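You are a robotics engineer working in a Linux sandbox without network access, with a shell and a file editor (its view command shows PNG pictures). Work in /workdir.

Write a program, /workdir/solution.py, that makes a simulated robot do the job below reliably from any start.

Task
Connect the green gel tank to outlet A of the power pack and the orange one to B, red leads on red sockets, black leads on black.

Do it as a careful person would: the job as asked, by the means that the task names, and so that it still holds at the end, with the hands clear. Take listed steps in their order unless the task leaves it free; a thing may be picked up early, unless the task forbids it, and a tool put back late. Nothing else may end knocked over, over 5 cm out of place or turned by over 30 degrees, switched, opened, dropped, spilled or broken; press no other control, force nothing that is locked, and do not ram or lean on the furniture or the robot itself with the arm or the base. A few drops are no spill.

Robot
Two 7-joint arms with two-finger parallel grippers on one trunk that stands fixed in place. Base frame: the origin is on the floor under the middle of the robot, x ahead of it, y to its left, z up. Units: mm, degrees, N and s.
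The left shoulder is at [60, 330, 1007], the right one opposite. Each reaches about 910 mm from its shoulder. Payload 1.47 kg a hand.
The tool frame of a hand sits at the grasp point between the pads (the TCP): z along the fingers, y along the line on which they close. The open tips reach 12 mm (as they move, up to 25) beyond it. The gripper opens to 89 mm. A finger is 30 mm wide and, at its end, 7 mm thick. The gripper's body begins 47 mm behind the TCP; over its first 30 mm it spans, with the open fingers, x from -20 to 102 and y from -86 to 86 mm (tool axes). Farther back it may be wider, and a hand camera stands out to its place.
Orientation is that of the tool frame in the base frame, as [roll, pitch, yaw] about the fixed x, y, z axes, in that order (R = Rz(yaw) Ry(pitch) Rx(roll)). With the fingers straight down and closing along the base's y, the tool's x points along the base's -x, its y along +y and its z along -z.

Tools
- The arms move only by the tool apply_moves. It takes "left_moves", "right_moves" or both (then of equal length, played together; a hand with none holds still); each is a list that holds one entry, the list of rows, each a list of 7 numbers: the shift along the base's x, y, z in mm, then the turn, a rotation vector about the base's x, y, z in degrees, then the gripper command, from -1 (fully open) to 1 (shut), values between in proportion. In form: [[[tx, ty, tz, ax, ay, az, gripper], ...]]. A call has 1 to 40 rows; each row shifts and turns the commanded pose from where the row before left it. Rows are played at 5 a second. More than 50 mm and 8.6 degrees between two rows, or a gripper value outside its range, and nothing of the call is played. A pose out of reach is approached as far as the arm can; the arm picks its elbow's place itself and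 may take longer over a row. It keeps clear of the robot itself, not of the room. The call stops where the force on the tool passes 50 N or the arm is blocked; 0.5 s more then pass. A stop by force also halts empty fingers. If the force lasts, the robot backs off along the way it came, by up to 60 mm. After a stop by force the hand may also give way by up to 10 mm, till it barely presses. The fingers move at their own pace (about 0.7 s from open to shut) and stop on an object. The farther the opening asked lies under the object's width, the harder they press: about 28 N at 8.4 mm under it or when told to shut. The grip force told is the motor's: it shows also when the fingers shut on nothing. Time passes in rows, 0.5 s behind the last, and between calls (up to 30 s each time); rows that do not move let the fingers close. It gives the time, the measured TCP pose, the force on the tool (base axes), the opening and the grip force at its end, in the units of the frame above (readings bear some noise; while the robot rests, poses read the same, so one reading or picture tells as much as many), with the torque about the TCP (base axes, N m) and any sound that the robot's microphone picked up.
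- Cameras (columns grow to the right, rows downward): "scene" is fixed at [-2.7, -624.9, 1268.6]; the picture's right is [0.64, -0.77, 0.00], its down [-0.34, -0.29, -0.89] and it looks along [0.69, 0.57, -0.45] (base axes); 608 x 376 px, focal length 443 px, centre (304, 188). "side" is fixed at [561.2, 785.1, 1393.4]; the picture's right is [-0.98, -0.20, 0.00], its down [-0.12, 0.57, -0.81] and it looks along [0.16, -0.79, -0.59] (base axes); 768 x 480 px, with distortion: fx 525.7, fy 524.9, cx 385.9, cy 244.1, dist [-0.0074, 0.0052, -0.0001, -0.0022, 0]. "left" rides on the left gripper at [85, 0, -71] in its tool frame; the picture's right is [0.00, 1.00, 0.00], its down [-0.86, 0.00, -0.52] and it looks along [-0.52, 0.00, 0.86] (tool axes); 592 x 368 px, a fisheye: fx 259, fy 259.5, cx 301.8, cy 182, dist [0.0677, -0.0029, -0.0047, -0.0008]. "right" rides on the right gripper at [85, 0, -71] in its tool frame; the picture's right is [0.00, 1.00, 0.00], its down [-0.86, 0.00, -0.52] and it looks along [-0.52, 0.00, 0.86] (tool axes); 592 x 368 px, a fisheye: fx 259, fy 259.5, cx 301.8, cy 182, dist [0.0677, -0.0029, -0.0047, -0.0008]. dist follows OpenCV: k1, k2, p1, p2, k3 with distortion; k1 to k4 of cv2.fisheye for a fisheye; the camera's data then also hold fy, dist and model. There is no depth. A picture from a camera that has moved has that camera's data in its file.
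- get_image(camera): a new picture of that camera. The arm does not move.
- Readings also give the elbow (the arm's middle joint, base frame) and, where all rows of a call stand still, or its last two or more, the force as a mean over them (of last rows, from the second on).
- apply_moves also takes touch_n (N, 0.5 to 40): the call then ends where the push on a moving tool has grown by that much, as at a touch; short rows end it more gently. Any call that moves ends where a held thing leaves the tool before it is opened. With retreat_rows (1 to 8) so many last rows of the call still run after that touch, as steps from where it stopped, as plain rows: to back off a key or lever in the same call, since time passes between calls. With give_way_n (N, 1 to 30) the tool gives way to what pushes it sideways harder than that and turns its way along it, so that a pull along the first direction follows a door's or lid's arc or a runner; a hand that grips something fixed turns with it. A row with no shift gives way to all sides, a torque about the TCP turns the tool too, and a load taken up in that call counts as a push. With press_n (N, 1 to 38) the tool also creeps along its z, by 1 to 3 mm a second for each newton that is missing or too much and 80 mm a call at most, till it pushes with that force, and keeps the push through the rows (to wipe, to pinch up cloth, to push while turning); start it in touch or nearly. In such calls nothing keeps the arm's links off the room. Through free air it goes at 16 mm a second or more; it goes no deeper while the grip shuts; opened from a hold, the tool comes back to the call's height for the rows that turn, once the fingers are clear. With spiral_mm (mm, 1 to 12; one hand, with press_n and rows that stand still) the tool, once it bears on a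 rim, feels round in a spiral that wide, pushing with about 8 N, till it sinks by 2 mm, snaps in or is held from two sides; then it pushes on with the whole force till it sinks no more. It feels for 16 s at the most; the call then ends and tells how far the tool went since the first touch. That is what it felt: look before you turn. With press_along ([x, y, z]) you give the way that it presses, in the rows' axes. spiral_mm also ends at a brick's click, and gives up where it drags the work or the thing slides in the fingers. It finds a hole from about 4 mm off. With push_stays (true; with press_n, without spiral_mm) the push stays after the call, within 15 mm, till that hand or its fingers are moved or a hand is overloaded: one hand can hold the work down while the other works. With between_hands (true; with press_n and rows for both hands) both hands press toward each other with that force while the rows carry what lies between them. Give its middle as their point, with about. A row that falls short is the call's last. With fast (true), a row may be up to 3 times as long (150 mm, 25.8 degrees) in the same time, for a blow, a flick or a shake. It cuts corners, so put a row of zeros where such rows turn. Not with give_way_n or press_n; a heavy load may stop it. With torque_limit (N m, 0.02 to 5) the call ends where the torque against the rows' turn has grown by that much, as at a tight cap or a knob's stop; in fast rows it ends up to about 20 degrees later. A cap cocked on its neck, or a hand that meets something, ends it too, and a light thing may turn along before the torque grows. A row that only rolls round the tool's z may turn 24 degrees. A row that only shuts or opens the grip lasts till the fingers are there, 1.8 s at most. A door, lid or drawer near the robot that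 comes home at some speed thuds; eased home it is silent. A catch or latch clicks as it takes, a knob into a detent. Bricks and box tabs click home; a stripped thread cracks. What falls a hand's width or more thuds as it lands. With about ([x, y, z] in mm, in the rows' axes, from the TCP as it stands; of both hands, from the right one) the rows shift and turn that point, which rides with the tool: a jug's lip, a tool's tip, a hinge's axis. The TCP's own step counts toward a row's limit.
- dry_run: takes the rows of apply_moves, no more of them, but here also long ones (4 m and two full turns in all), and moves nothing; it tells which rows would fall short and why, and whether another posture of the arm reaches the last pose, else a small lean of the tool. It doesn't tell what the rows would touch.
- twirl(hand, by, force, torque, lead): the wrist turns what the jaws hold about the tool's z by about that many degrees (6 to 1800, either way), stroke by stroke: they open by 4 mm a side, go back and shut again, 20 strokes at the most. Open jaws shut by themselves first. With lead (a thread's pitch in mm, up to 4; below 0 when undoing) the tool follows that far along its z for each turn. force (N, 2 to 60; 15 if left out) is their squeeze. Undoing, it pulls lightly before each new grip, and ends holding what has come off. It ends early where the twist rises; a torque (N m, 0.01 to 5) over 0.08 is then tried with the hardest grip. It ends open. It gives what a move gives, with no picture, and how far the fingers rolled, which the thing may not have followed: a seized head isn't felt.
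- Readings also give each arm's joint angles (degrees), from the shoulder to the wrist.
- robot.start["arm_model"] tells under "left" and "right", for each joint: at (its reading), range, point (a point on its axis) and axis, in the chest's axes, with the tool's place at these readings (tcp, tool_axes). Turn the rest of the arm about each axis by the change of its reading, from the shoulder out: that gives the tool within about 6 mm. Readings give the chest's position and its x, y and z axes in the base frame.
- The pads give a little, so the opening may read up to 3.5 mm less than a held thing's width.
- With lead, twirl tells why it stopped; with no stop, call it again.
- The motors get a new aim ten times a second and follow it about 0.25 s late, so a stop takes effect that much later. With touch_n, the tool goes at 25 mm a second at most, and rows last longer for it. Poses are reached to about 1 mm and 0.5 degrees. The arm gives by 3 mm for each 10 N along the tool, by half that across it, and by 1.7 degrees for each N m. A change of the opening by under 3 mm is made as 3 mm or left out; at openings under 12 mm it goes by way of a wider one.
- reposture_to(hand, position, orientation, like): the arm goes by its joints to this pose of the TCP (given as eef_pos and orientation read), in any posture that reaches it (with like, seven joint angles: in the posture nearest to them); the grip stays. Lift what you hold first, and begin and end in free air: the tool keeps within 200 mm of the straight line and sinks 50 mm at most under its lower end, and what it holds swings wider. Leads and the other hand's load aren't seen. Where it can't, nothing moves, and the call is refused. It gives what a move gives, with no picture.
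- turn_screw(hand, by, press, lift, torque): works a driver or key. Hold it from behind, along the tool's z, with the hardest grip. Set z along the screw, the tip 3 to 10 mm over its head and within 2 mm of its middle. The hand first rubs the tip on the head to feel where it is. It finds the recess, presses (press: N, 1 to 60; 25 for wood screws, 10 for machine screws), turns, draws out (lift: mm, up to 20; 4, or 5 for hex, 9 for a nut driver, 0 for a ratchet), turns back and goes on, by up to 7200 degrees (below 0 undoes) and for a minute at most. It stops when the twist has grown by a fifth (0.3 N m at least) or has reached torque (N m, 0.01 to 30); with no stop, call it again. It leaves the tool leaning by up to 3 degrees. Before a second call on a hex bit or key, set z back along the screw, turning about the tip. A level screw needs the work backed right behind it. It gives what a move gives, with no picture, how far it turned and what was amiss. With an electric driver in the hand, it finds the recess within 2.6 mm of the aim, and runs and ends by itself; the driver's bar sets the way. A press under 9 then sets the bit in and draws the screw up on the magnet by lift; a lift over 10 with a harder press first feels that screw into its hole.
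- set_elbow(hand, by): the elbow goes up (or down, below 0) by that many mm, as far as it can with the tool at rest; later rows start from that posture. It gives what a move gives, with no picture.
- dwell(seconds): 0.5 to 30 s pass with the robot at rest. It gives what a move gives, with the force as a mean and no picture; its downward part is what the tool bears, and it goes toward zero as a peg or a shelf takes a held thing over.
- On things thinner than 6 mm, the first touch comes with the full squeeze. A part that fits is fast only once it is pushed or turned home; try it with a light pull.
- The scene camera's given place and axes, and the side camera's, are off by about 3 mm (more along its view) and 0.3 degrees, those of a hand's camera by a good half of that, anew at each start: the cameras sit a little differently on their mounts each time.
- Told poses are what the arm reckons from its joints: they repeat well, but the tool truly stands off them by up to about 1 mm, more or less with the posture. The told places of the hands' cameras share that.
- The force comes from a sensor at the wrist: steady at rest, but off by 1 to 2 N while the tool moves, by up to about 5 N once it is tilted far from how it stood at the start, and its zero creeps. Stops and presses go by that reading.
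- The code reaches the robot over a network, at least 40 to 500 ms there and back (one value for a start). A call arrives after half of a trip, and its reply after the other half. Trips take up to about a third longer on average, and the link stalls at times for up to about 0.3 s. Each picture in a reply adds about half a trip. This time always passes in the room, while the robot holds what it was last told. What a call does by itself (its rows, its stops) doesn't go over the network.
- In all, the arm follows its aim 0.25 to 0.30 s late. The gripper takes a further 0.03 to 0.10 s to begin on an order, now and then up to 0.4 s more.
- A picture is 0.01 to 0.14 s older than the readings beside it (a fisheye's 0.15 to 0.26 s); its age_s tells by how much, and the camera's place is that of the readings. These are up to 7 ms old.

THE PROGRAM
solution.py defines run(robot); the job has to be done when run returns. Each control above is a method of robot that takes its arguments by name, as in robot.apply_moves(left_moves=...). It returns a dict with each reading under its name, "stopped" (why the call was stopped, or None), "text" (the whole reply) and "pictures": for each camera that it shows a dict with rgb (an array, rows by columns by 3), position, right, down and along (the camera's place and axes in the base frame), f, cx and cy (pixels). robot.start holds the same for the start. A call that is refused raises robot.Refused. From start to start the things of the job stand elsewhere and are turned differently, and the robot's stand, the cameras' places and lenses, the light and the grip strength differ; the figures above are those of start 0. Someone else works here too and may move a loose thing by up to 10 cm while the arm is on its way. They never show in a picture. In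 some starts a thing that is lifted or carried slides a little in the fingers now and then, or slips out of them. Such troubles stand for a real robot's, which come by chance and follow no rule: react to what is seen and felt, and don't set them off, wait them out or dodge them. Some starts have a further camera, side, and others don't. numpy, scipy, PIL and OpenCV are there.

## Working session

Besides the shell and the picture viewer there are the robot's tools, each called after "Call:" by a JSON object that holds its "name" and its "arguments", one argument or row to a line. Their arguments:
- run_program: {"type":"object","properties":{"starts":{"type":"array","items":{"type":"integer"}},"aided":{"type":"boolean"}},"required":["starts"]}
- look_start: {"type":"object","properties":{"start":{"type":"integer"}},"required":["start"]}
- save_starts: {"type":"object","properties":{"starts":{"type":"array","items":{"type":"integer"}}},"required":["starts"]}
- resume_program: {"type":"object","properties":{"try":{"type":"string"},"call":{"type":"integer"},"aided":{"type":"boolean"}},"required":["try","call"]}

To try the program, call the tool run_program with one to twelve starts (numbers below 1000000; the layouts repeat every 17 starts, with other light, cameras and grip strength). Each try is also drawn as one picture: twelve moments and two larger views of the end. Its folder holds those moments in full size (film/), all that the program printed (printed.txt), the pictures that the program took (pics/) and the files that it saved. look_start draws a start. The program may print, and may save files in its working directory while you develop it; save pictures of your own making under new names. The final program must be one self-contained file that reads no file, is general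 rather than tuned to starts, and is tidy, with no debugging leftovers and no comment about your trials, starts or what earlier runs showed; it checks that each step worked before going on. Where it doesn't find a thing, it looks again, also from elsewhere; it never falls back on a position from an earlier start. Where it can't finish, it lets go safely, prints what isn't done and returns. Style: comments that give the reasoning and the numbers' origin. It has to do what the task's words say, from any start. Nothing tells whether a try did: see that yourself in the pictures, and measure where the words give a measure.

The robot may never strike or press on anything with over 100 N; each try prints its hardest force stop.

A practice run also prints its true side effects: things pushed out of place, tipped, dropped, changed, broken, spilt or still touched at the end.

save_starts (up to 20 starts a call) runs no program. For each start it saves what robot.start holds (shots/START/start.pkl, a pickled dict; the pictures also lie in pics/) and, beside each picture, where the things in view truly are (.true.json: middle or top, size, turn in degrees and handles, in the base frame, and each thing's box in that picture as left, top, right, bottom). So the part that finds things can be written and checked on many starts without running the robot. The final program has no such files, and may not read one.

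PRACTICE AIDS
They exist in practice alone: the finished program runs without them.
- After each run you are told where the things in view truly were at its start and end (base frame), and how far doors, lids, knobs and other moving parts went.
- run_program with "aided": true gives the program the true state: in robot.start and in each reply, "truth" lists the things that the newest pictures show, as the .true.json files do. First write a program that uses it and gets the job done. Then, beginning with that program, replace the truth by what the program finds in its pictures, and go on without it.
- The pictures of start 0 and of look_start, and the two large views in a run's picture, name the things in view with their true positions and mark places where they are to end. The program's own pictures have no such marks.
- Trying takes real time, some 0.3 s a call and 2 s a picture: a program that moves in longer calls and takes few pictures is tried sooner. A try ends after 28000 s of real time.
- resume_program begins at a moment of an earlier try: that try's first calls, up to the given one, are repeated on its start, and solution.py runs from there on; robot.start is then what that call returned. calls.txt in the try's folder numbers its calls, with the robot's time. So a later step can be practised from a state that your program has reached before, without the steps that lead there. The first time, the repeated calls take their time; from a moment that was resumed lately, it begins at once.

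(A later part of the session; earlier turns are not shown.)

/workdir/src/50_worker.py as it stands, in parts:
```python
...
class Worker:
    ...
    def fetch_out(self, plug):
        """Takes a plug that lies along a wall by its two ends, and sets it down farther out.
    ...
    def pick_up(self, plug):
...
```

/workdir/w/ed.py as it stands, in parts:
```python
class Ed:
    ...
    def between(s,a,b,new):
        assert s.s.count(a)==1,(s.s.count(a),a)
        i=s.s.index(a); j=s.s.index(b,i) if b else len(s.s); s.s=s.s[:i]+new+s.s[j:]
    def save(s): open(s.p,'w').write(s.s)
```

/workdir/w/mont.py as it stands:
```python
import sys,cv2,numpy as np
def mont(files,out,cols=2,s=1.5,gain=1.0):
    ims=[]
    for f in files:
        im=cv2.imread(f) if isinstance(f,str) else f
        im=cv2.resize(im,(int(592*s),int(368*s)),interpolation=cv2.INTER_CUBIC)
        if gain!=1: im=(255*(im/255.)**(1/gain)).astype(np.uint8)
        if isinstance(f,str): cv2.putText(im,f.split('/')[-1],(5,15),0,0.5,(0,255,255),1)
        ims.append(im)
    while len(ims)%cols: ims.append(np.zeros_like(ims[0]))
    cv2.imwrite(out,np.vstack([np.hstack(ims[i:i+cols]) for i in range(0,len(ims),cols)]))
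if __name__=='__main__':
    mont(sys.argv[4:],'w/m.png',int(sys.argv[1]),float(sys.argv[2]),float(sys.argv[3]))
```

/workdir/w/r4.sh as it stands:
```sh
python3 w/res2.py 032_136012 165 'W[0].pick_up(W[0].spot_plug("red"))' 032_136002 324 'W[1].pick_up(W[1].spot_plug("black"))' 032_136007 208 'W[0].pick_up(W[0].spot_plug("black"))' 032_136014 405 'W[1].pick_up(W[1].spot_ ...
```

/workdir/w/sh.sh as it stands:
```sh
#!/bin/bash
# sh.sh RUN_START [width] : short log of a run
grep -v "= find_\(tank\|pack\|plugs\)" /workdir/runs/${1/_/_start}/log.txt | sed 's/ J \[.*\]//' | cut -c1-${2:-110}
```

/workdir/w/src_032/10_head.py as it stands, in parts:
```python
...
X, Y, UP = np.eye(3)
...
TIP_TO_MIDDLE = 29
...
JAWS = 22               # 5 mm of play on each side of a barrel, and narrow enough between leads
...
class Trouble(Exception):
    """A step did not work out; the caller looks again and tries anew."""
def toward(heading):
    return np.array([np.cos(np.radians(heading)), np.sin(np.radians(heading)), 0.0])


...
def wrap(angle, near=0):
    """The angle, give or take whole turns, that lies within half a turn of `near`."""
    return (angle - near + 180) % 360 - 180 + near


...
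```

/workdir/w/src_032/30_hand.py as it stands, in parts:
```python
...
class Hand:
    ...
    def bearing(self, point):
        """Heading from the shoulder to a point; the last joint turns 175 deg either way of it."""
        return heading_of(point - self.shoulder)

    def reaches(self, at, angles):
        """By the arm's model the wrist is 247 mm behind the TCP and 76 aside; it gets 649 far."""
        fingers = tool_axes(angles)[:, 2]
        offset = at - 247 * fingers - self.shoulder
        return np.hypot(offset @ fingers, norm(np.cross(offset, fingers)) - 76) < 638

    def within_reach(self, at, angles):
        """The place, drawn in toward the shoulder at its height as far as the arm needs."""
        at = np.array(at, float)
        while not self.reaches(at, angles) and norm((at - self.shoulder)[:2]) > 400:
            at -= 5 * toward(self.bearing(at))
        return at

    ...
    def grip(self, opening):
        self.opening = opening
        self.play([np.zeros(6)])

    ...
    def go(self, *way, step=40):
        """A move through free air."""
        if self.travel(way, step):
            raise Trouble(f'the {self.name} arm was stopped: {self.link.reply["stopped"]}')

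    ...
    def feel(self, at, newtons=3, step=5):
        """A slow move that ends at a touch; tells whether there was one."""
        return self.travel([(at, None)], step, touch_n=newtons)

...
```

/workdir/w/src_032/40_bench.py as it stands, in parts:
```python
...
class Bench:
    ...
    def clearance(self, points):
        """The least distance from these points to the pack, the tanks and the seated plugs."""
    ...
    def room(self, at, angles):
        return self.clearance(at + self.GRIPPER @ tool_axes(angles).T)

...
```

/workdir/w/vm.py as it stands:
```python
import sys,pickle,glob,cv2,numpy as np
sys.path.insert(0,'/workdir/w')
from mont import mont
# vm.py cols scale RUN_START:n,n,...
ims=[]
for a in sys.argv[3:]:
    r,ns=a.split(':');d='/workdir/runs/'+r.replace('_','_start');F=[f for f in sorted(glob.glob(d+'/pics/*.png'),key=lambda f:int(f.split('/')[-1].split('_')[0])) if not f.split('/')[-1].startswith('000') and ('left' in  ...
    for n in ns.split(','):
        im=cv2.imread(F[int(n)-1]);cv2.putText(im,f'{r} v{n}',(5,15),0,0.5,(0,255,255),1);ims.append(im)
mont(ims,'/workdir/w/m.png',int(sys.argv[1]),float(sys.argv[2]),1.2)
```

View /workdir/w/m.png

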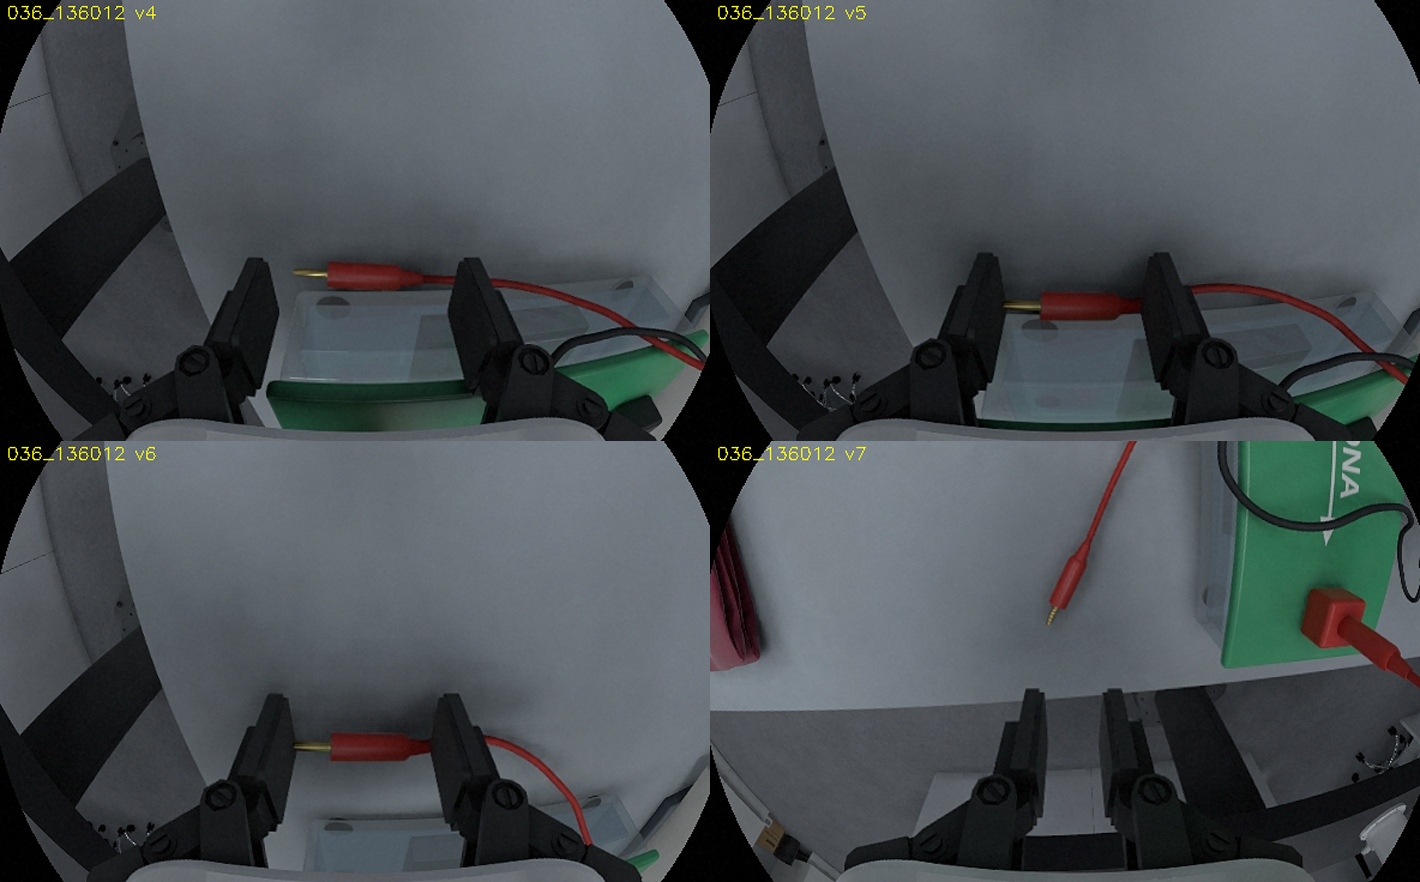

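Call:
{"name": "resume_program", "arguments": {
  "try": "032_start136002",
  "call": 324,
  "aided": true
}}

```text
start 136002: the program ran to its end; ended at 725 s after 26 calls; force stops 0; side effects: gel lead black b is still touched; picture: runs/037_start136002/film.png
truly, at the start (base frame, mm): red lead middle [787.0, 304.0, 743.0]; red banana plug middle [637.0, 260.0, 746.0], turned -83.0 degrees; red banana plug middle [636.0, 300.0, 746.0], turned -87.0 degrees; black lead middle [728.0, 312.0, 744.0]; black banana plug middle [575.0, 343.0, 746.0], turned -112.0 degrees; black banana plug middle [593.0, 387.0, 746.0], turned -110.0 degrees; black lead middle [777.0, -348.0, 742.0]; black banana plug middle [640.0, -276.0, 746.0], turned -109.0 degrees; black banana plug middle [625.0, -318.0, 746.0], turned -109.0 degrees; red lead middle [710.0, -502.0, 727.0]; red banana plug middle [588.0, -416.0, 746.0], turned -121.0 degrees; red banana plug middle [565.0, -455.0, 746.0], turned -121.0 degrees; electrophoresis tank middle [671.0, 157.0, 780.0], turned -179.0 degrees
truly, at the end (base frame, mm): red lead middle [619.0, 147.0, 831.0]; red banana plug middle [596.0, 155.0, 835.0], turned -153.0 degrees; red banana plug middle [637.0, 10.0, 780.0], turned 93.0 degrees; black lead middle [663.0, 144.0, 833.0]; black banana plug middle [745.0, 159.0, 834.0], turned 10.0 degrees; black banana plug middle [637.0, 52.0, 780.0], turned 90.0 degrees; black lead middle [823.0, -260.0, 808.0]; black banana plug middle [684.0, -324.0, 785.0], turned -56.0 degrees; black banana plug middle [741.0, -185.0, 834.0], turned -38.0 degrees; red lead middle [710.0, -502.0, 727.0]; red banana plug middle [588.0, -416.0, 746.0], turned -121.0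 degrees; red banana plug middle [565.0, -455.0, 746.0], turned -121.0 degrees; electrophoresis tank middle [666.0, -187.0, 780.0], turned -179.0 degrees; gel power pack middle [727.0, -13.0, 787.0], turned -88.0 degrees; electrophoresis tank middle [671.0, 157.0, 780.0], turned -179.0 degrees; wiring chart middle [973.0, -83.0, 891.0], turned -104.0 degrees
truly, parts that move: tip box lid turns from 0 (shut) to 110 (open) degrees: -0 at the start, -0 to -0 on the way, -0 at the end
```

Call:
{"name": "resume_program", "arguments": {
  "try": "032_start136007",
  "call": 208,
  "aided": true
}}

```text
start 136007: the program ran to its end; ended at 477 s after 40 calls; force stops 0; side effects: gel lead black a is still touched; picture: runs/038_start136007/film.png
truly, at the start (base frame, mm): red lead middle [716.0, 362.0, 742.0]; red banana plug middle [561.0, 368.0, 746.0], turned -100.0 degrees; red banana plug middle [569.0, 412.0, 746.0], turned -100.0 degrees; black lead middle [752.0, 507.0, 742.0]; black banana plug middle [600.0, 475.0, 746.0], turned -86.0 degrees; black banana plug middle [598.0, 520.0, 746.0], turned -86.0 degrees; black lead middle [714.0, -197.0, 742.0]; black banana plug middle [560.0, -198.0, 746.0], turned -81.0 degrees; black banana plug middle [566.0, -242.0, 746.0], turned -81.0 degrees; red lead middle [794.0, -348.0, 742.0]; red banana plug middle [641.0, -325.0, 746.0], turned -91.0 degrees; red banana plug middle [640.0, -370.0, 746.0], turned -91.0 degrees; electrophoresis tank middle [662.0, -108.0, 780.0], turned -177.0 degrees; electrophoresis tank middle [646.0, 256.0, 780.0], turned 179.0 degrees; gel power pack middle [728.0, 71.0, 787.0], turned -91.0 degrees
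truly, at the end (base frame, mm): red lead middle [579.0, 230.0, 820.0]; red banana plug middle [572.0, 257.0, 834.0], turned -138.0 degrees; red banana plug middle [641.0, 99.0, 780.0], turned 89.0 degrees; black lead middle [806.0, 239.0, 798.0]; black banana plug middle [722.0, 255.0, 834.0], turned -141.0 degrees; black banana plug middle [694.0, 347.0, 785.0], turned 83.0 degrees; black lead middle [714.0, -197.0, 742.0]; black banana plug middle [560.0, -198.0, 746.0], turned -81.0 degrees; black banana plug middle [566.0, -242.0, 746.0], turned -81.0 degrees; red lead middle [794.0, -348.0, 742.0]; red banana plug middle [641.0, -325.0, 746.0], turned -91.0 degrees; red banana plug middle [640.0, -370.0, 746.0], turned -91.0 degrees; electrophoresis tank middle [646.0, 256.0, 780.0], turned 179.0 degrees; gel power pack middle [728.0, 71.0, 787.0], turned -91.0 degrees; electrophoresis tank middle [662.0, -108.0, 780.0], turned -177.0 degrees; wiring chart middle [1016.0, 66.0, 891.0], turned -83.0 degrees
```

Call:
{"name": "resume_program", "arguments": {
  "try": "032_start136014",
  "call": 405,
  "aided": true
}}

```text
start 136014: the program ran to its end; ended at 1077 s after 54 calls; force stops 0; side effects: gel lead black b is still touched; picture: runs/039_start136014/film.png
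truly, at the start (base frame, mm): red lead middle [769.0, 236.0, 742.0]; red banana plug middle [616.0, 261.0, 746.0], turned -108.0 degrees; red banana plug middle [630.0, 304.0, 746.0], turned -108.0 degrees; black lead middle [757.0, 469.0, 742.0]; black banana plug middle [629.0, 382.0, 746.0], turned -64.0 degrees; black banana plug middle [609.0, 422.0, 746.0], turned -64.0 degrees; black lead middle [803.0, -320.0, 745.0]; black banana plug middle [643.0, -310.0, 746.0], turned -96.0 degrees; black banana plug middle [660.0, -346.0, 746.0], turned -86.0 degrees; red lead middle [767.0, -363.0, 743.0]; red banana plug middle [622.0, -409.0, 746.0], turned -75.0 degrees; red banana plug middle [636.0, -449.0, 746.0], turned -65.0 degrees; electrophoresis tank middle [686.0, -192.0, 780.0], turned -174.0 degrees; gel power pack middle [725.0, -13.0, 787.0], turned -91.0 degrees
truly, at the end (base frame, mm): red lead middle [515.0, 94.0, 687.0]; red banana plug middle [585.0, 159.0, 835.0], turned -130.0 degrees; red banana plug middle [500.0, 68.0, 444.0], turned -64.0 degrees; black lead middle [630.0, 160.0, 813.0]; black banana plug middle [638.0, 56.0, 780.0], turned 90.0 degrees; black banana plug middle [735.0, 161.0, 834.0], turned -147.0 degrees; black lead middle [830.0, -246.0, 793.0]; black banana plug middle [697.0, -327.0, 786.0], turned -36.0 degrees; black banana plug middle [760.0, -185.0, 834.0], turned -22.0 degrees; red lead middle [761.0, -340.0, 745.0]; red banana plug middle [630.0, -412.0, 746.0], turned -53.0 degrees; red banana plug middle [645.0, -448.0, 746.0], turned -59.0 degrees; electrophoresis tank middle [686.0, -192.0, 780.0], turned -174.0 degrees; gel power pack middle [725.0, -13.0, 787.0], turned -91.0 degrees; electrophoresis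 tank middle [660.0, 160.0, 780.0], turned -179.0 degrees; wiring chart middle [957.0, 35.0, 891.0], turned -97.0 degrees
truly, parts that move: tip box lid turns from 0 (shut) to 110 (open) degrees: -0 at the start, -0 to -0 on the way, -0 at the end
```

```bash
cd /workdir && for r in 037_136002 038_136007 039_136014; do echo == $r; w/sh.sh $r 130 | sed -n '/> fetch_out/,$p' | grep -v "^   m\|fit_plug\|straddle" | head -34; done
```

```text
== 037_136002
 > fetch_out right ([ 676.6 -262.2 746.1] 14.94 black 0.64 0.39 0) call 329
  m330 r t695 20 [ 675.6 -262.3 781.2] F [0.3 0.1 0.7] w 69.9   
  v4 right (r [637 10 780] 93 90) (b [637 52 780] 90 91) (b [ 676 -262 746] -75 90) (b [ 741 -185 834] -38 1) (r [ 588 -416 746] -
  m332 r t699 14 [ 677.7 -262.5 761.9] F [-0.4 -0.4 2.2] w 69.9  TOUCH 
  m333 r t700 2 [ 676.6 -263.2 763.8] F [0.3 0. 0.9] w 69.9   
  m334 r t701 1 [ 678.8 -262.4 766.5] F [ 1.1 -0.2 4. ] w 44.4   
  v5 right (r [637 10 780] 93 90) (b [637 52 780] 90 91) (b [ 672 -270 749] -33 102) (b [ 741 -185 834] -38 0) (r [ 588 -416 746] 
  m336 r t704 7 [ 677.9 -323.  768.4] F [0.3 0.2 1. ] w 44.1   
  v6 right (r [637 10 780] 93 90) (b [637 52 780] 90 91) (b [ 670 -332 748] -40 98) (b [ 741 -185 834] -38 0) (r [ 588 -416 746] -
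  m338 r t706 1 [ 677.9 -322.7 768.3] F [0. 0.1 0.8] w 69.9   
  m339 r t708 7 [ 677.4 -323.1 878.3] F [0.3 0. 1. ] w 69.9   
 < fetch_out ([ 677.4 -323.1 746.1] 14.94 black 0.64 0.39 0)
 > close_look right ([ 677.4 -323.1 746.1] 14.94 black 0.64 0.39 0) call 339
  m340 r t711 14 [ 652.9 -329.4 861.7] F [0.2 0. 0.8] w 21.5   
  v7 right (r [637 10 780] 93 90) (b [637 52 780] 90 91) (b [ 672 -333 746] -56 90) (b [ 741 -185 834] -38 0) (r [ 588 -416 746] -
  m342 r t713 5 [ 721.2 -456.6 840.8] F [0.3 0.1 0.6] w 21.5   
  v8 right (b [ 672 -333 746] -56 90) (b [ 741 -185 834] -38 0) (r [ 588 -416 746] -121 90) (r [ 565 -455 746] -121 90)
 < close_look ([ 671.6 -333.6 746.1] 33.31 black 1.02 0.00 0)
 > grasp right ([ 671.6 -333.6 746.1] 33.31 black 1.02 0.00 0) call 343
  m348 r t723 1 [ 676.8 -330.1 764.9] F [ 0.3 -0.2 0.8] w 11.3   
  m349 r t725 6 [ 689.7 -322.1 804.8] F [ 0. -0.2 0.4] w 11.3   
  v9 right (r [637 10 780] 93 90) (b [637 52 780] 90 91) (b [ 684 -324 785] -56 90) (b [ 741 -185 834] -38 0) (r [ 588 -416 746] -
    held truth centre in tool [-6.2 -0.9 19.8] tilt 90
  = find_tip v9 [-35.5  0.  19.3] 9 -> (0.16 [-33.3 -0.4 19.3] 9.50)
 < grasp True
real 72.24
== 038_136007
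 > fetch_out left ([669.6 316.6 746.2] -8.97 black 0.98 0.01 0) call 213
  m214 l t424 20 [670. 326.5 781.7] F [-0.5 -0.4 -0.2] w 70.0   
  v4 left (r [572 257 834] -138 0) (r [641 99 780] 89 90) (b [722 255 834] -142 0) (b [670 320 746] 84 90)
  m216 l t428 14 [670.4 327.8 762.4] F [-0.3 -0.3 1.3] w 70.0  TOUCH 
  m217 l t429 2 [669.5 328.5 764.1] F [ 0.4 -0.4 -0.3] w 70.0   
  m218 l t430 1 [672.7 330.5 773.6] F [-2.  1.7 7.6] w 42.8   
  v5 left (r [572 257 834] -138 0) (r [641 99 780] 89 90) (b [722 255 834] -142 0) (b [676 322 749] 108 104)
  m220 l t431 7 [673.7 329.6 774. ] F [-2.5 1.5 7.2] w 42.0  TOUCH 
  v6 left (r [572 257 834] -138 0) (r [641 99 780] 89 90) (b [722 255 834] -142 0) (b [679 322 751] 118 108)
  m222 l t433 1 [673.7 329.8 773.2] F [ 0.3 -0.4 -0.4] w 69.6   
  m223 l t436 7 [673.6 327.9 877.4] F [ 0.7 -0.6 -0.3] w 69.6   
 < fetch_out ([673.6 327.9 746.2] -8.97 black 0.98 0.01 0)
 > close_look left ([673.6 327.9 746.2] -8.97 black 0.98 0.01 0) call 223
  m224 l t439 14 [648.8 331.5 861.9] F [ 0.  0.1 -0.1] w 22.4   
  v7 left (r [572 257 834] -138 0) (r [641 99 780] 89 90) (b [722 255 834] -142 0) (b [678 325 747] 89 95)
  m226 l t442 5 [684.6 455.5 841.3] F [ 0. -0.5 -0.1] w 22.4   
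  v8 left (r [572 257 834] -138 0) (r [641 99 780] 89 90) (b [722 255 834] -142 0) (b [678 325 747] 89 95)
 < close_look ([677.2 323.6 746.2] -14.58 black 0.79 0.06 0)
 > fetch_out left ([677.2 323.6 746.2] -14.58 black 0.79 0.06 0) call 227
  m228 l t449 20 [677.2 326.6 781.6] F [ 0.3 -0.5 0.3] w 69.6   
  v9 left (r [572 257 834] -138 0) (r [641 99 780] 89 90) (b [722 255 834] -142 0) (b [678 325 747] 89 95)
  m230 l t452 14 [677.8 327.6 762. ] F [-0.6 -0.4 1.3] w 69.6  TOUCH 
  m231 l t453 2 [676.8 328.4 763.9] F [ 0.3 -0.4 -0.3] w 69.6   
  m232 l t454 1 [678.8 328.2 768.3] F [ 0.5 -0.1 4.8] w 44.0   
  v10 left (r [572 257 834] -138 0) (r [641 99 780] 89 90) (b [722 255 834] -141 0) (b [678 335 750] 94 104)
  m234 l t456 7 [679.6 336.4 768.4] F [ 0.5 -0.5 0.1] w 43.6  TOUCH 
  v11 left (r [572 257 834] -138 0) (r [641 99 780] 89 90) (b [722 255 834] -141 0) (b [676 345 749] 89 100)
  m236 l t457 1 [679.5 336.3 768.2] F [ 0.5 -0.6 -0.2] w 69.6   
  m237 l t459 7 [679.6 336.2 877.8] F [ 0.4 -0.2 -0.1] w 69.6   
 < fetch_out ([679.6 336.2 746.2] -14.58 black 0.79 0.06 0)
 > close_look left ([679.6 336.2 746.2] -14.58 black 0.79 0.06 0) call 237
  m238 l t462 14 [654.9 342.5 860.9] F [ 0.3 -0.5 0.2] w 22.0   
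  v12 left (r [572 257 834] -138 0) (r [641 99 780] 89 90) (b [722 255 834] -141 0) (b [676 345 748] 79 97)
  m240 l t465 5 [712.7 471.8 841. ] F [ 0.3 -0.3 0. ] w 22.0   
== 039_136014
 > fetch_out right ([ 674.6 -258.5 746.1] 13.10 black 0.90 0.01 0) call 410
  m411 r t1002 20 [ 675.6 -267.7 782.3] F [0.3 0. 0.5] w 69.6   
  v4 right (b [638 56 780] 90 90) (b [ 677 -257 746] -79 90) (b [ 760 -185 834] -22 0) (r [ 628 -411 746] -66 90) (r [ 645 -449 74
  m413 r t1005 15 [ 676.3 -267.5 761.8] F [-0.2 0.5 2.5] w 70.1  TOUCH 
  m414 r t1006 2 [ 675.1 -266.8 763.7] F [-0.2 -0.1 0.4] w 69.6   
  m415 r t1008 1 [ 677.7 -267.2 770.9] F [-2. -0.6 9.3] w 46.7   
  v5 right (b [638 56 780] 90 90) (b [ 681 -255 751] -46 108) (b [ 760 -185 834] -22 0) (r [ 628 -411 746] -63 90) (r [ 645 -448 7
  m417 r t1009 7 [ 678. -267.5 771.7] F [-0.1 -0.3 1.8] w 46.4  TOUCH 
  v6 right (b [638 56 780] 90 90) (b [ 681 -255 752] -46 109) (b [ 760 -185 834] -22 0) (r [ 628 -411 746] -63 90) (r [ 645 -448 7
  m419 r t1010 1 [ 678. -267.5 770.7] F [0.5 0.2 0.2] w 70.1   
  m420 r t1012 7 [ 677.6 -267.5 880.8] F [ 0.4 -0.2 0. ] w 70.1   
 < fetch_out ([ 677.6 -267.5 746.1] 13.10 black 0.90 0.01 0)
 > close_look right ([ 677.6 -267.5 746.1] 13.10 black 0.90 0.01 0) call 420
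  m421 r t1016 14 [ 652.8 -272.9 861.4] F [ 0.6 -0.2 0. ] w 22.1   
  v7 right (b [638 56 780] 90 90) (b [ 680 -258 746] -77 90) (b [ 760 -185 834] -22 0) (r [ 628 -411 746] -63 90) (r [ 645 -448 74
  m423 r t1018 5 [ 690. -389.4 840.5] F [0.7 0.4 0.3] w 22.1   
  v8 right (b [ 680 -258 746] -77 90) (b [ 760 -185 834] -22 0) (r [ 628 -411 746] -63 90) (r [ 645 -448 746] -61 90)
 < close_look ([ 678. -257.6 746.1] 16.04 black 0.62 0.08 0)
 > fetch_out right ([ 678. -257.6 746.1] 16.04 black 0.62 0.08 0) call 424
  m425 r t1025 20 [ 678.3 -265.7 781.4] F [0.1 0. 0.1] w 70.1   
  v9 right (b [638 56 780] 90 90) (b [ 680 -258 746] -77 90) (b [ 760 -185 834] -22 0) (r [ 628 -411 746] -63 90) (r [ 645 -448 74
  m427 r t1028 14 [ 678.9 -266.4 762. ] F [0.1 0.2 2. ] w 70.1  TOUCH 
  m428 r t1029 2 [ 678.1 -267.3 764. ] F [-0.1 0.2 0.3] w 70.1   
  m429 r t1031 1 [ 680.4 -267.6 771.2] F [-3.7 -2.1 9.9] w 45.6   
  v10 right (b [638 56 780] 90 90) (b [ 683 -258 752] -38 110) (b [ 760 -185 834] -22 0) (r [ 628 -411 746] -62 90) (r [ 644 -448 
  m431 r t1032 7 [ 681.7 -270.5 771.9] F [0.1 0.2 1. ] w 43.5  TOUCH 
  v11 right (b [638 56 780] 90 90) (b [ 681 -265 746] -64 90) (b [ 760 -185 834] -22 0) (r [ 628 -411 746] -62 90) (r [ 645 -448 7
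  m433 r t1033 1 [ 681.7 -271.2 772. ] F [ 0.5 -0.1 0.4] w 69.6   
  m434 r t1035 7 [ 681.6 -270.6 882.4] F [-0.1 -0.1 0.5] w 69.6   
 < fetch_out ([ 681.6 -270.6 746.1] 16.04 black 0.62 0.08 0)
 > close_look right ([ 681.6 -270.6 746.1] 16.04 black 0.62 0.08 0) call 434
  m435 r t1038 14 [ 657.8 -277.4 860.2] F [0.1 0.5 0.2] w 22.1   
  v12 right (b [638 56 780] 90 90) (b [ 681 -265 746] -64 90) (b [ 760 -185 834] -22 0) (r [ 628 -411 746] -62 90) (r [ 645 -448 7
  m437 r t1041 5 [ 714. -394.1 841.1] F [0. 0.1 0.3] w 22.1   
```

```bash
cd /workdir && python3 - <<'E'
import sys; sys.path.insert(0,'w')
from ed import Ed
e=Ed('50_worker.py')
e.between('''    def fetch_out(self, plug):''','''    def pick_up(self, plug):''','''    def fetch_out(self, plug):
        """Draws a plug that lies along a wall out into the open; gives where it is to be sought.

        It is pinched by its two ends, for which the fingers need no gap between it and the wall."""
        hand, bench = self.hand, self.bench
        heading = max(range(360), key=lambda heading: bench.clearance(plug.at[None] + 10 * toward(heading)))
        angles, way = (wrap(heading, hand.bearing(plug.at)), 0, 0), toward(heading)
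        # Up to 12 mm off its middle, a pad still covers the pin.
        spots = (plug.at + shift * way + 30 * UP for shift in range(13))
        at = next((at for at in spots if bench.room(at, angles) > 1.5 and hand.reaches(at, angles)), None)
        if at is None:
            raise Trouble('there is no room for the fingers at the plug')
        hand.opening = 2 * TIP_TO_MIDDLE + 12
        try:
            hand.go((hand.within_reach(at + 10 * way + 110 * UP, angles), angles), (at + 5 * UP, None), step=20)
            hand.feel(at - 22 * UP, step=2)
            hand.go((hand.tcp + 2.5 * UP, None))        # by that much the fingertips sink as they close
            # One finger may ride up the sleeve, with up to 10 N, till it meets the barrel.
            hand.grip(44)
            hand.feel(hand.tcp + 4 * UP + 55 * way, newtons=14, step=10)
        finally:
            hand.grip(2 * TIP_TO_MIDDLE + 12)
            hand.go((hand.within_reach(hand.tcp + 110 * UP, hand.angles), None), step=20)
            hand.opening = JAWS
        return plug._replace(at=plug.at + 55 * way)

''')
e.save()
E
bash w/r4.sh
```

```text
1625 solution.py
```

Call:
{"name": "resume_program", "arguments": {
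  "try": "032_start136007",
  "call": 208,
  "aided": true
}}

```text
start 136007: the program ran to its end; ended at 424 s after 11 calls; force stops 0; side effects: gel lead red a is still touched; picture: runs/040_start136007/film.png
truly, at the start (base frame, mm): red lead middle [716.0, 362.0, 742.0]; red banana plug middle [561.0, 368.0, 746.0], turned -100.0 degrees; red banana plug middle [569.0, 412.0, 746.0], turned -100.0 degrees; black lead middle [752.0, 507.0, 742.0]; black banana plug middle [600.0, 475.0, 746.0], turned -86.0 degrees; black banana plug middle [598.0, 520.0, 746.0], turned -86.0 degrees; black lead middle [714.0, -197.0, 742.0]; black banana plug middle [560.0, -198.0, 746.0], turned -81.0 degrees; black banana plug middle [566.0, -242.0, 746.0], turned -81.0 degrees; red lead middle [794.0, -348.0, 742.0]; red banana plug middle [641.0, -325.0, 746.0], turned -91.0 degrees; red banana plug middle [640.0, -370.0, 746.0], turned -91.0 degrees; electrophoresis tank middle [662.0, -108.0, 780.0], turned -177.0 degrees; electrophoresis tank middle [646.0, 256.0, 780.0], turned 179.0 degrees; gel power pack middle [728.0, 71.0, 787.0], turned -91.0 degrees
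truly, at the end (base frame, mm): red lead middle [589.0, 216.0, 816.0]; red banana plug middle [572.0, 257.0, 834.0], turned -138.0 degrees; red banana plug middle [641.0, 99.0, 780.0], turned 89.0 degrees; black lead middle [809.0, 259.0, 791.0]; black banana plug middle [722.0, 255.0, 834.0], turned -142.0 degrees; black lead middle [714.0, -197.0, 742.0]; black banana plug middle [560.0, -198.0, 746.0], turned -81.0 degrees; black banana plug middle [566.0, -242.0, 746.0], turned -81.0 degrees; red lead middle [794.0, -348.0, 742.0]; red banana plug middle [641.0, -325.0, 746.0], turned -91.0 degrees; red banana plug middle [640.0, -370.0, 746.0], turned -91.0 degrees; electrophoresis tank middle [646.0, 256.0, 780.0], turned 179.0 degrees; gel power pack middle [728.0, 71.0, 787.0], turned -91.0 degrees; electrophoresis tank middle [662.0, -108.0, 780.0], turned -177.0 degrees; wiring chart middle [1016.0, 66.0, 891.0], turned -83.0 degrees
Traceback (most recent call last):
  File "solution.py", line 1599, in run
    try: _run(_R(robot))
         ~~~~^^^^^^^^^^^
  File "solution.py", line 1618, in _run
    W[0].pick_up(W[0].spot_plug("black"))
    ~~~~~~~~~~~~^^^^^^^^^^^^^^^^^^^^^^^^^
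  File "solution.py", line 1548, in g
    r = fn(*a, **k)
  File "solution.py", line 1064, in pick_up
    plug = self.close_look(plug)
  File "solution.py", line 1548, in g
    r = fn(*a, **k)
  File "solution.py", line 972, in close_look
    raise Trouble('two views of the plug do not agree')
<run_path>.Trouble: two views of the plug do not agree
```

Call:
{"name": "resume_program", "arguments": {
  "try": "032_start136014",
  "call": 405,
  "aided": true
}}

```text
start 136014: the program ran to its end; ended at 1094 s after 43 calls; force stops 0; side effects: gel lead black b is still touched; picture: runs/041_start136014/film.png
truly, at the start (base frame, mm): red lead middle [769.0, 236.0, 742.0]; red banana plug middle [616.0, 261.0, 746.0], turned -108.0 degrees; red banana plug middle [630.0, 304.0, 746.0], turned -108.0 degrees; black lead middle [757.0, 469.0, 742.0]; black banana plug middle [629.0, 382.0, 746.0], turned -64.0 degrees; black banana plug middle [609.0, 422.0, 746.0], turned -64.0 degrees; black lead middle [803.0, -320.0, 745.0]; black banana plug middle [643.0, -310.0, 746.0], turned -96.0 degrees; black banana plug middle [660.0, -346.0, 746.0], turned -86.0 degrees; red lead middle [767.0, -363.0, 743.0]; red banana plug middle [622.0, -409.0, 746.0], turned -75.0 degrees; red banana plug middle [636.0, -449.0, 746.0], turned -65.0 degrees; electrophoresis tank middle [686.0, -192.0, 780.0], turned -174.0 degrees; gel power pack middle [725.0, -13.0, 787.0], turned -91.0 degrees
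truly, at the end (base frame, mm): red lead middle [515.0, 94.0, 687.0]; red banana plug middle [585.0, 159.0, 835.0], turned -130.0 degrees; red banana plug middle [500.0, 68.0, 444.0], turned -64.0 degrees; black lead middle [630.0, 160.0, 813.0]; black banana plug middle [638.0, 56.0, 780.0], turned 90.0 degrees; black banana plug middle [735.0, 161.0, 834.0], turned -147.0 degrees; black lead middle [835.0, -247.0, 797.0]; black banana plug middle [701.0, -318.0, 786.0], turned -39.0 degrees; black banana plug middle [760.0, -185.0, 834.0], turned -22.0 degrees; red lead middle [766.0, -342.0, 745.0]; red banana plug middle [634.0, -410.0, 746.0], turned -54.0 degrees; red banana plug middle [646.0, -448.0, 746.0], turned -59.0 degrees; electrophoresis tank middle [686.0, -192.0, 780.0], turned -174.0 degrees; gel power pack middle [725.0, -13.0, 787.0], turned -91.0 degrees; electrophoresis tank middle [660.0, 160.0, 780.0], turned -179.0 degrees; wiring chart middle [957.0, 35.0, 891.0], turned -97.0 degrees
```

```bash
cd /workdir && for r in 040_136007 041_136014; do echo == $r; w/sh.sh $r 130 | sed -n '/> fetch_out/,$p' | grep -v "^   m\|fit_plug\|straddle" | head -30; done
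```

```text
== 040_136007
== 041_136014
 > fetch_out right ([ 675.1 -257.5 746.1] 13.15 black 0.87 0.01 0) call 417
  m418 r t1039 20 [ 676. -265.3 781.4] F [0.2 0.3 0.4] w 69.6   
  m419 r t1042 14 [ 676.7 -264.9 762.1] F [-0.6 -0.3 2. ] w 69.6  TOUCH 
  m420 r t1043 2 [ 676.6 -264.7 764.1] F [0.1 0.3 0.6] w 69.6   
  m421 r t1044 1 [ 677.6 -264.8 770.6] F [-2.6 0.1 9.3] w 46.7   
  m422 r t1046 6 [ 678.6 -289.2 765.5] F [-0.4 -0.1 0.3] w 43.5  stopped in row 3 (right hand): the held thing left the tool; the 
  m423 r t1047 1 [ 678.8 -289.5 765.7] F [-0.1 0.4 0.1] w 70.4   
  m424 r t1049 7 [ 678.2 -289.  874.9] F [0. 0.2 0.2] w 70.4   
 < fetch_out ([ 680.8 -312.2 746.1] 13.15 black 0.87 0.01 0)
 > close_look right ([ 680.8 -312.2 746.1] 13.15 black 0.87 0.01 0) call 424
  m425 r t1052 14 [ 656.6 -317.5 860.5] F [0.1 0.1 0.7] w 22.1   
  v7 right (b [638 56 780] 90 90) (b [ 682 -263 746] -65 90) (b [ 760 -185 834] -22 0) (r [ 629 -411 746] -62 90) (r [ 645 -448 74
  m427 r t1054 3 [ 658.7 -274.4 861.1] F [0.4 0.4 0. ] w 22.1   
  v8 right (b [638 56 780] 90 90) (b [ 682 -263 746] -65 90) (b [ 760 -185 834] -22 0) (r [ 629 -411 746] -62 90) (r [ 645 -448 74
  m429 r t1057 5 [ 713.8 -392.4 841.4] F [0. 0.4 0.3] w 22.1   
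  v9 right (b [ 682 -263 746] -65 90) (b [ 760 -185 834] -22 0) (r [ 629 -411 746] -62 90) (r [ 645 -448 746] -61 90)
 < close_look ([ 682.7 -262.7 749.7] 25.76 black 0.67 0.21 -11.15)
 > fetch_out right ([ 682.7 -262.7 749.7] 25.76 black 0.67 0.21 -11.15) call 430
  m431 r t1064 21 [ 682.5 -264.4 784. ] F [0.6 0. 0.5] w 70.4   
  m432 r t1067 14 [ 683.4 -264.1 761.7] F [-0.5 0.2 1.7] w 70.4  TOUCH 
  m433 r t1068 2 [ 682.6 -264.6 763.7] F [-0.1 -0.3 0.4] w 70.4   
  m434 r t1070 1 [ 683.4 -264.6 766.9] F [-0.8 -1.1 3.4] w 43.5   
  m435 r t1073 6 [ 688.8 -319.  768.3] F [-0.2 -0.3 0.8] w 43.5   
  m436 r t1074 1 [ 688.7 -318.9 768.3] F [-0.2 -0.5 0.8] w 69.6   
  m437 r t1076 7 [ 688.9 -318.6 878.2] F [0.1 0.5 0.5] w 69.6   
 < fetch_out ([ 688.4 -317.4 749.7] 25.76 black 0.67 0.21 -11.15)
 > close_look right ([ 688.4 -317.4 749.7] 25.76 black 0.67 0.21 -11.15) call 437
  m438 r t1079 15 [ 666.4 -328.1 864. ] F [ 0. -0.3 0.4] w 22.4   
  v10 right (b [638 56 780] 90 90) (b [ 691 -330 746] -38 90) (b [ 760 -185 834] -22 0) (r [ 630 -411 746] -57 90) (r [ 645 -447 7
  m440 r t1082 5 [ 574.3 -267.8 854.9] F [ 0.5 -0.2 0.9] w 22.4   
```

```bash
cd /workdir && w/sh.sh 040_136007 200 | head -24;  grep "find_plugs" runs/040_start136007/log.txt | cut -c1-300; w/sh.sh 041_136014 200 | head -36; python3 w/vm.py 3 0.95 040_136007:2,3,4,5 041_136014:4,5
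```

```text
> spot_plug left black call 208
 v1 left (r [572 257 834] -138 0) (r [641 99 780] 89 90) (b [722 255 834] -142 0) (b [670 320 746] 84 90)
< spot_plug ([670.8 317.6 746.2] -8.90 black 0.75 0.07 0)
> pick_up left ([670.8 317.6 746.2] -8.90 black 0.75 0.07 0) call 209
 > close_look left ([670.8 317.6 746.2] -8.90 black 0.75 0.07 0) call 209
  m210 l t414 7 [645.4 321.6 861.1] F [0. 0. 0.1] w 21.6   
  v2 left (r [572 257 834] -138 0) (r [641 99 780] 89 90) (b [722 255 834] -142 0) (b [670 320 746] 84 90)
  m212 l t417 5 [665.5 451.5 841.3] F [ 0.2 -0.4 0.1] w 21.6   
  v3 left (r [572 257 834] -138 0) (r [641 99 780] 89 90) (b [722 255 834] -142 0) (b [670 320 746] 84 90)
  = fit_plug (v2 v3) ([669.6 318.3 746.2] -8.89 black 1.02 0.01 0) -> None
  m214 l t419 2 [659.3 415.2 841.3] F [ 0.1 -0.7 0. ] w 21.6   
  v4 left (r [572 257 834] -138 0) (r [641 99 780] 89 90) (b [722 255 834] -142 0) (b [670 320 746] 84 90)
  = fit_plug (v2 v4) ([669.6 318.3 746.2] -8.89 black 1.02 0.01 0) -> None
  m216 l t422 7 [625.5 194.1 871.8] F [0.2 0.1 0.2] w 21.2   
  v5 left (r [572 257 834] -138 0) (r [641 99 780] 89 90) (b [722 255 834] -142 0) (b [ 560 -198 746] -81 90)
  = fit_plug (v2 v5) ([669.6 318.3 746.2] -8.89 black 1.02 0.01 0) -> None
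  m218 l t424 3 [630.3 228.8 850.4] F [ 0.7 -0.5 -0.2] w 21.6   
  v6 left (r [572 257 834] -138 0) (r [641 99 780] 89 90) (b [722 255 834] -142 0)
  = fit_plug (v2 v6) ([669.6 318.3 746.2] -8.89 black 1.02 0.01 0) -> None
  !! close_look Trouble('two views of the plug do not agree') at 219 
Traceback (most recent call last):
  File "solution.py", line 1599, in run
    try: _run(_R(robot))
         ~~~~^^^^^^^^^^^
> spot_plug right black call 405
 v1 right (b [ 677 -257 746] -79 90) (b [ 760 -185 834] -22 0) (r [ 628 -411 746] -66 90) (r [ 645 -449 746] -61 90)
 m407 r t998 5 [ 687.4 -374.4 1030. ] F [0.1 0.3 0.9] w 22.1   
 v2 right (b [ 677 -257 746] -79 90) (b [ 760 -185 834] -22 0) (r [ 628 -411 746] -66 90) (r [ 645 -449 746] -61 90)
 m409 r t1007 6 [ 516.4 -435.5 1029.9] F [0.3 0.3 0.7] w 22.1   
 v3 right (b [ 677 -257 746] -79 90) (b [ 760 -185 834] -22 0) (r [ 628 -411 746] -66 90) (r [ 645 -449 746] -61 90)
 m411 r t1017 8 [ 557.9 -163.5 1030.9] F [0.1 0.2 1. ] w 22.1   
 v4 right (r [585 159 835] -130 0) (b [638 56 780] 90 90) (b [735 161 834] -147 0) (b [ 677 -257 746] -79 90) (b [ 760 -185 834] -22 0) (r [ 628 -411 746] -66 90) (r [ 645 -449 746] -61 90)
 m413 r t1027 7 [ 546.9 -335.1 1029.8] F [0. 0. 0.8] w 22.1   
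< spot_plug ([ 676.5 -256.4 746.1] 13.86 black 0.66 0.04 0)
> pick_up right ([ 676.5 -256.4 746.1] 13.86 black 0.66 0.04 0) call 413
 > close_look right ([ 676.5 -256.4 746.1] 13.86 black 0.66 0.04 0) call 413
  m414 r t1029 7 [ 652.5 -262.7 860.5] F [ 0.5 -0.2 0.5] w 22.1   
  v5 right (b [638 56 780] 90 90) (b [ 677 -257 746] -79 90) (b [ 760 -185 834] -22 0) (r [ 628 -411 746] -66 90) (r [ 645 -449 746] -61 90)
  m416 r t1032 5 [ 679.7 -389.9 840.9] F [0.3 0.3 0.3] w 22.1   
  v6 right (b [ 677 -257 746] -79 90) (b [ 760 -185 834] -22 0) (r [ 628 -411 746] -66 90) (r [ 645 -449 746] -61 90)
  = fit_plug (v5 v6) ([ 675.4 -257.3 746.1] 12.97 black 0.87 0.01 0) -> ([ 674.3 -257.7 743.5] 13.15 black 0.87 0.01 -3.38)
 < close_look ([ 675.1 -257.5 746.1] 13.15 black 0.87 0.01 0)
 > fetch_out right ([ 675.1 -257.5 746.1] 13.15 black 0.87 0.01 0) call 417
  m418 r t1039 20 [ 676. -265.3 781.4] F [0.2 0.3 0.4] w 69.6   
  m419 r t1042 14 [ 676.7 -264.9 762.1] F [-0.6 -0.3 2. ] w 69.6  TOUCH 
  m420 r t1043 2 [ 676.6 -264.7 764.1] F [0.1 0.3 0.6] w 69.6   
  m421 r t1044 1 [ 677.6 -264.8 770.6] F [-2.6 0.1 9.3] w 46.7   
  m422 r t1046 6 [ 678.6 -289.2 765.5] F [-0.4 -0.1 0.3] w 43.5  stopped in row 3 (right hand): the held thing left the tool; the commanded pose is now the measured one 
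  m423 r t1047 1 [ 678.8 -289.5 765.7] F [-0.1 0.4 0.1] w 70.4   
  m424 r t1049 7 [ 678.2 -289.  874.9] F [0. 0.2 0.2] w 70.4   
 < fetch_out ([ 680.8 -312.2 746.1] 13.15 black 0.87 0.01 0)
 > close_look right ([ 680.8 -312.2 746.1] 13.15 black 0.87 0.01 0) call 424
  m425 r t1052 14 [ 656.6 -317.5 860.5] F [0.1 0.1 0.7] w 22.1   
  v7 right (b [638 56 780] 90 90) (b [ 682 -263 746] -65 90) (b [ 760 -185 834] -22 0) (r [ 629 -411 746] -62 90) (r [ 645 -448 746] -61 90)
  m427 r t1054 3 [ 658.7 -274.4 861.1] F [0.4 0.4 0. ] w 22.1   
  v8 right (b [638 56 780] 90 90) (b [ 682 -263 746] -65 90) (b [ 760 -185 834] -22 0) (r [ 629 -411 746] -62 90) (r [ 645 -448 746] -61 90)
  m429 r t1057 5 [ 713.8 -392.4 841.4] F [0. 0.4 0.3] w 22.1   
  v9 right (b [ 682 -263 746] -65 90) (b [ 760 -185 834] -22 0) (r [ 629 -411 746] -62 90) (r [ 645 -448 746] -61 90)
  = fit_plug (v8 v9) ([ 680.5 -263.4 746.1] 25.54 black 0.67 0.21 0) -> ([ 680.4 -263.6 741.8] 25.76 black 0.67 0.21 -11.15)
 < close_look ([ 682.7 -262.7 749.7] 25.76 black 0.67 0.21 -11.15)
```

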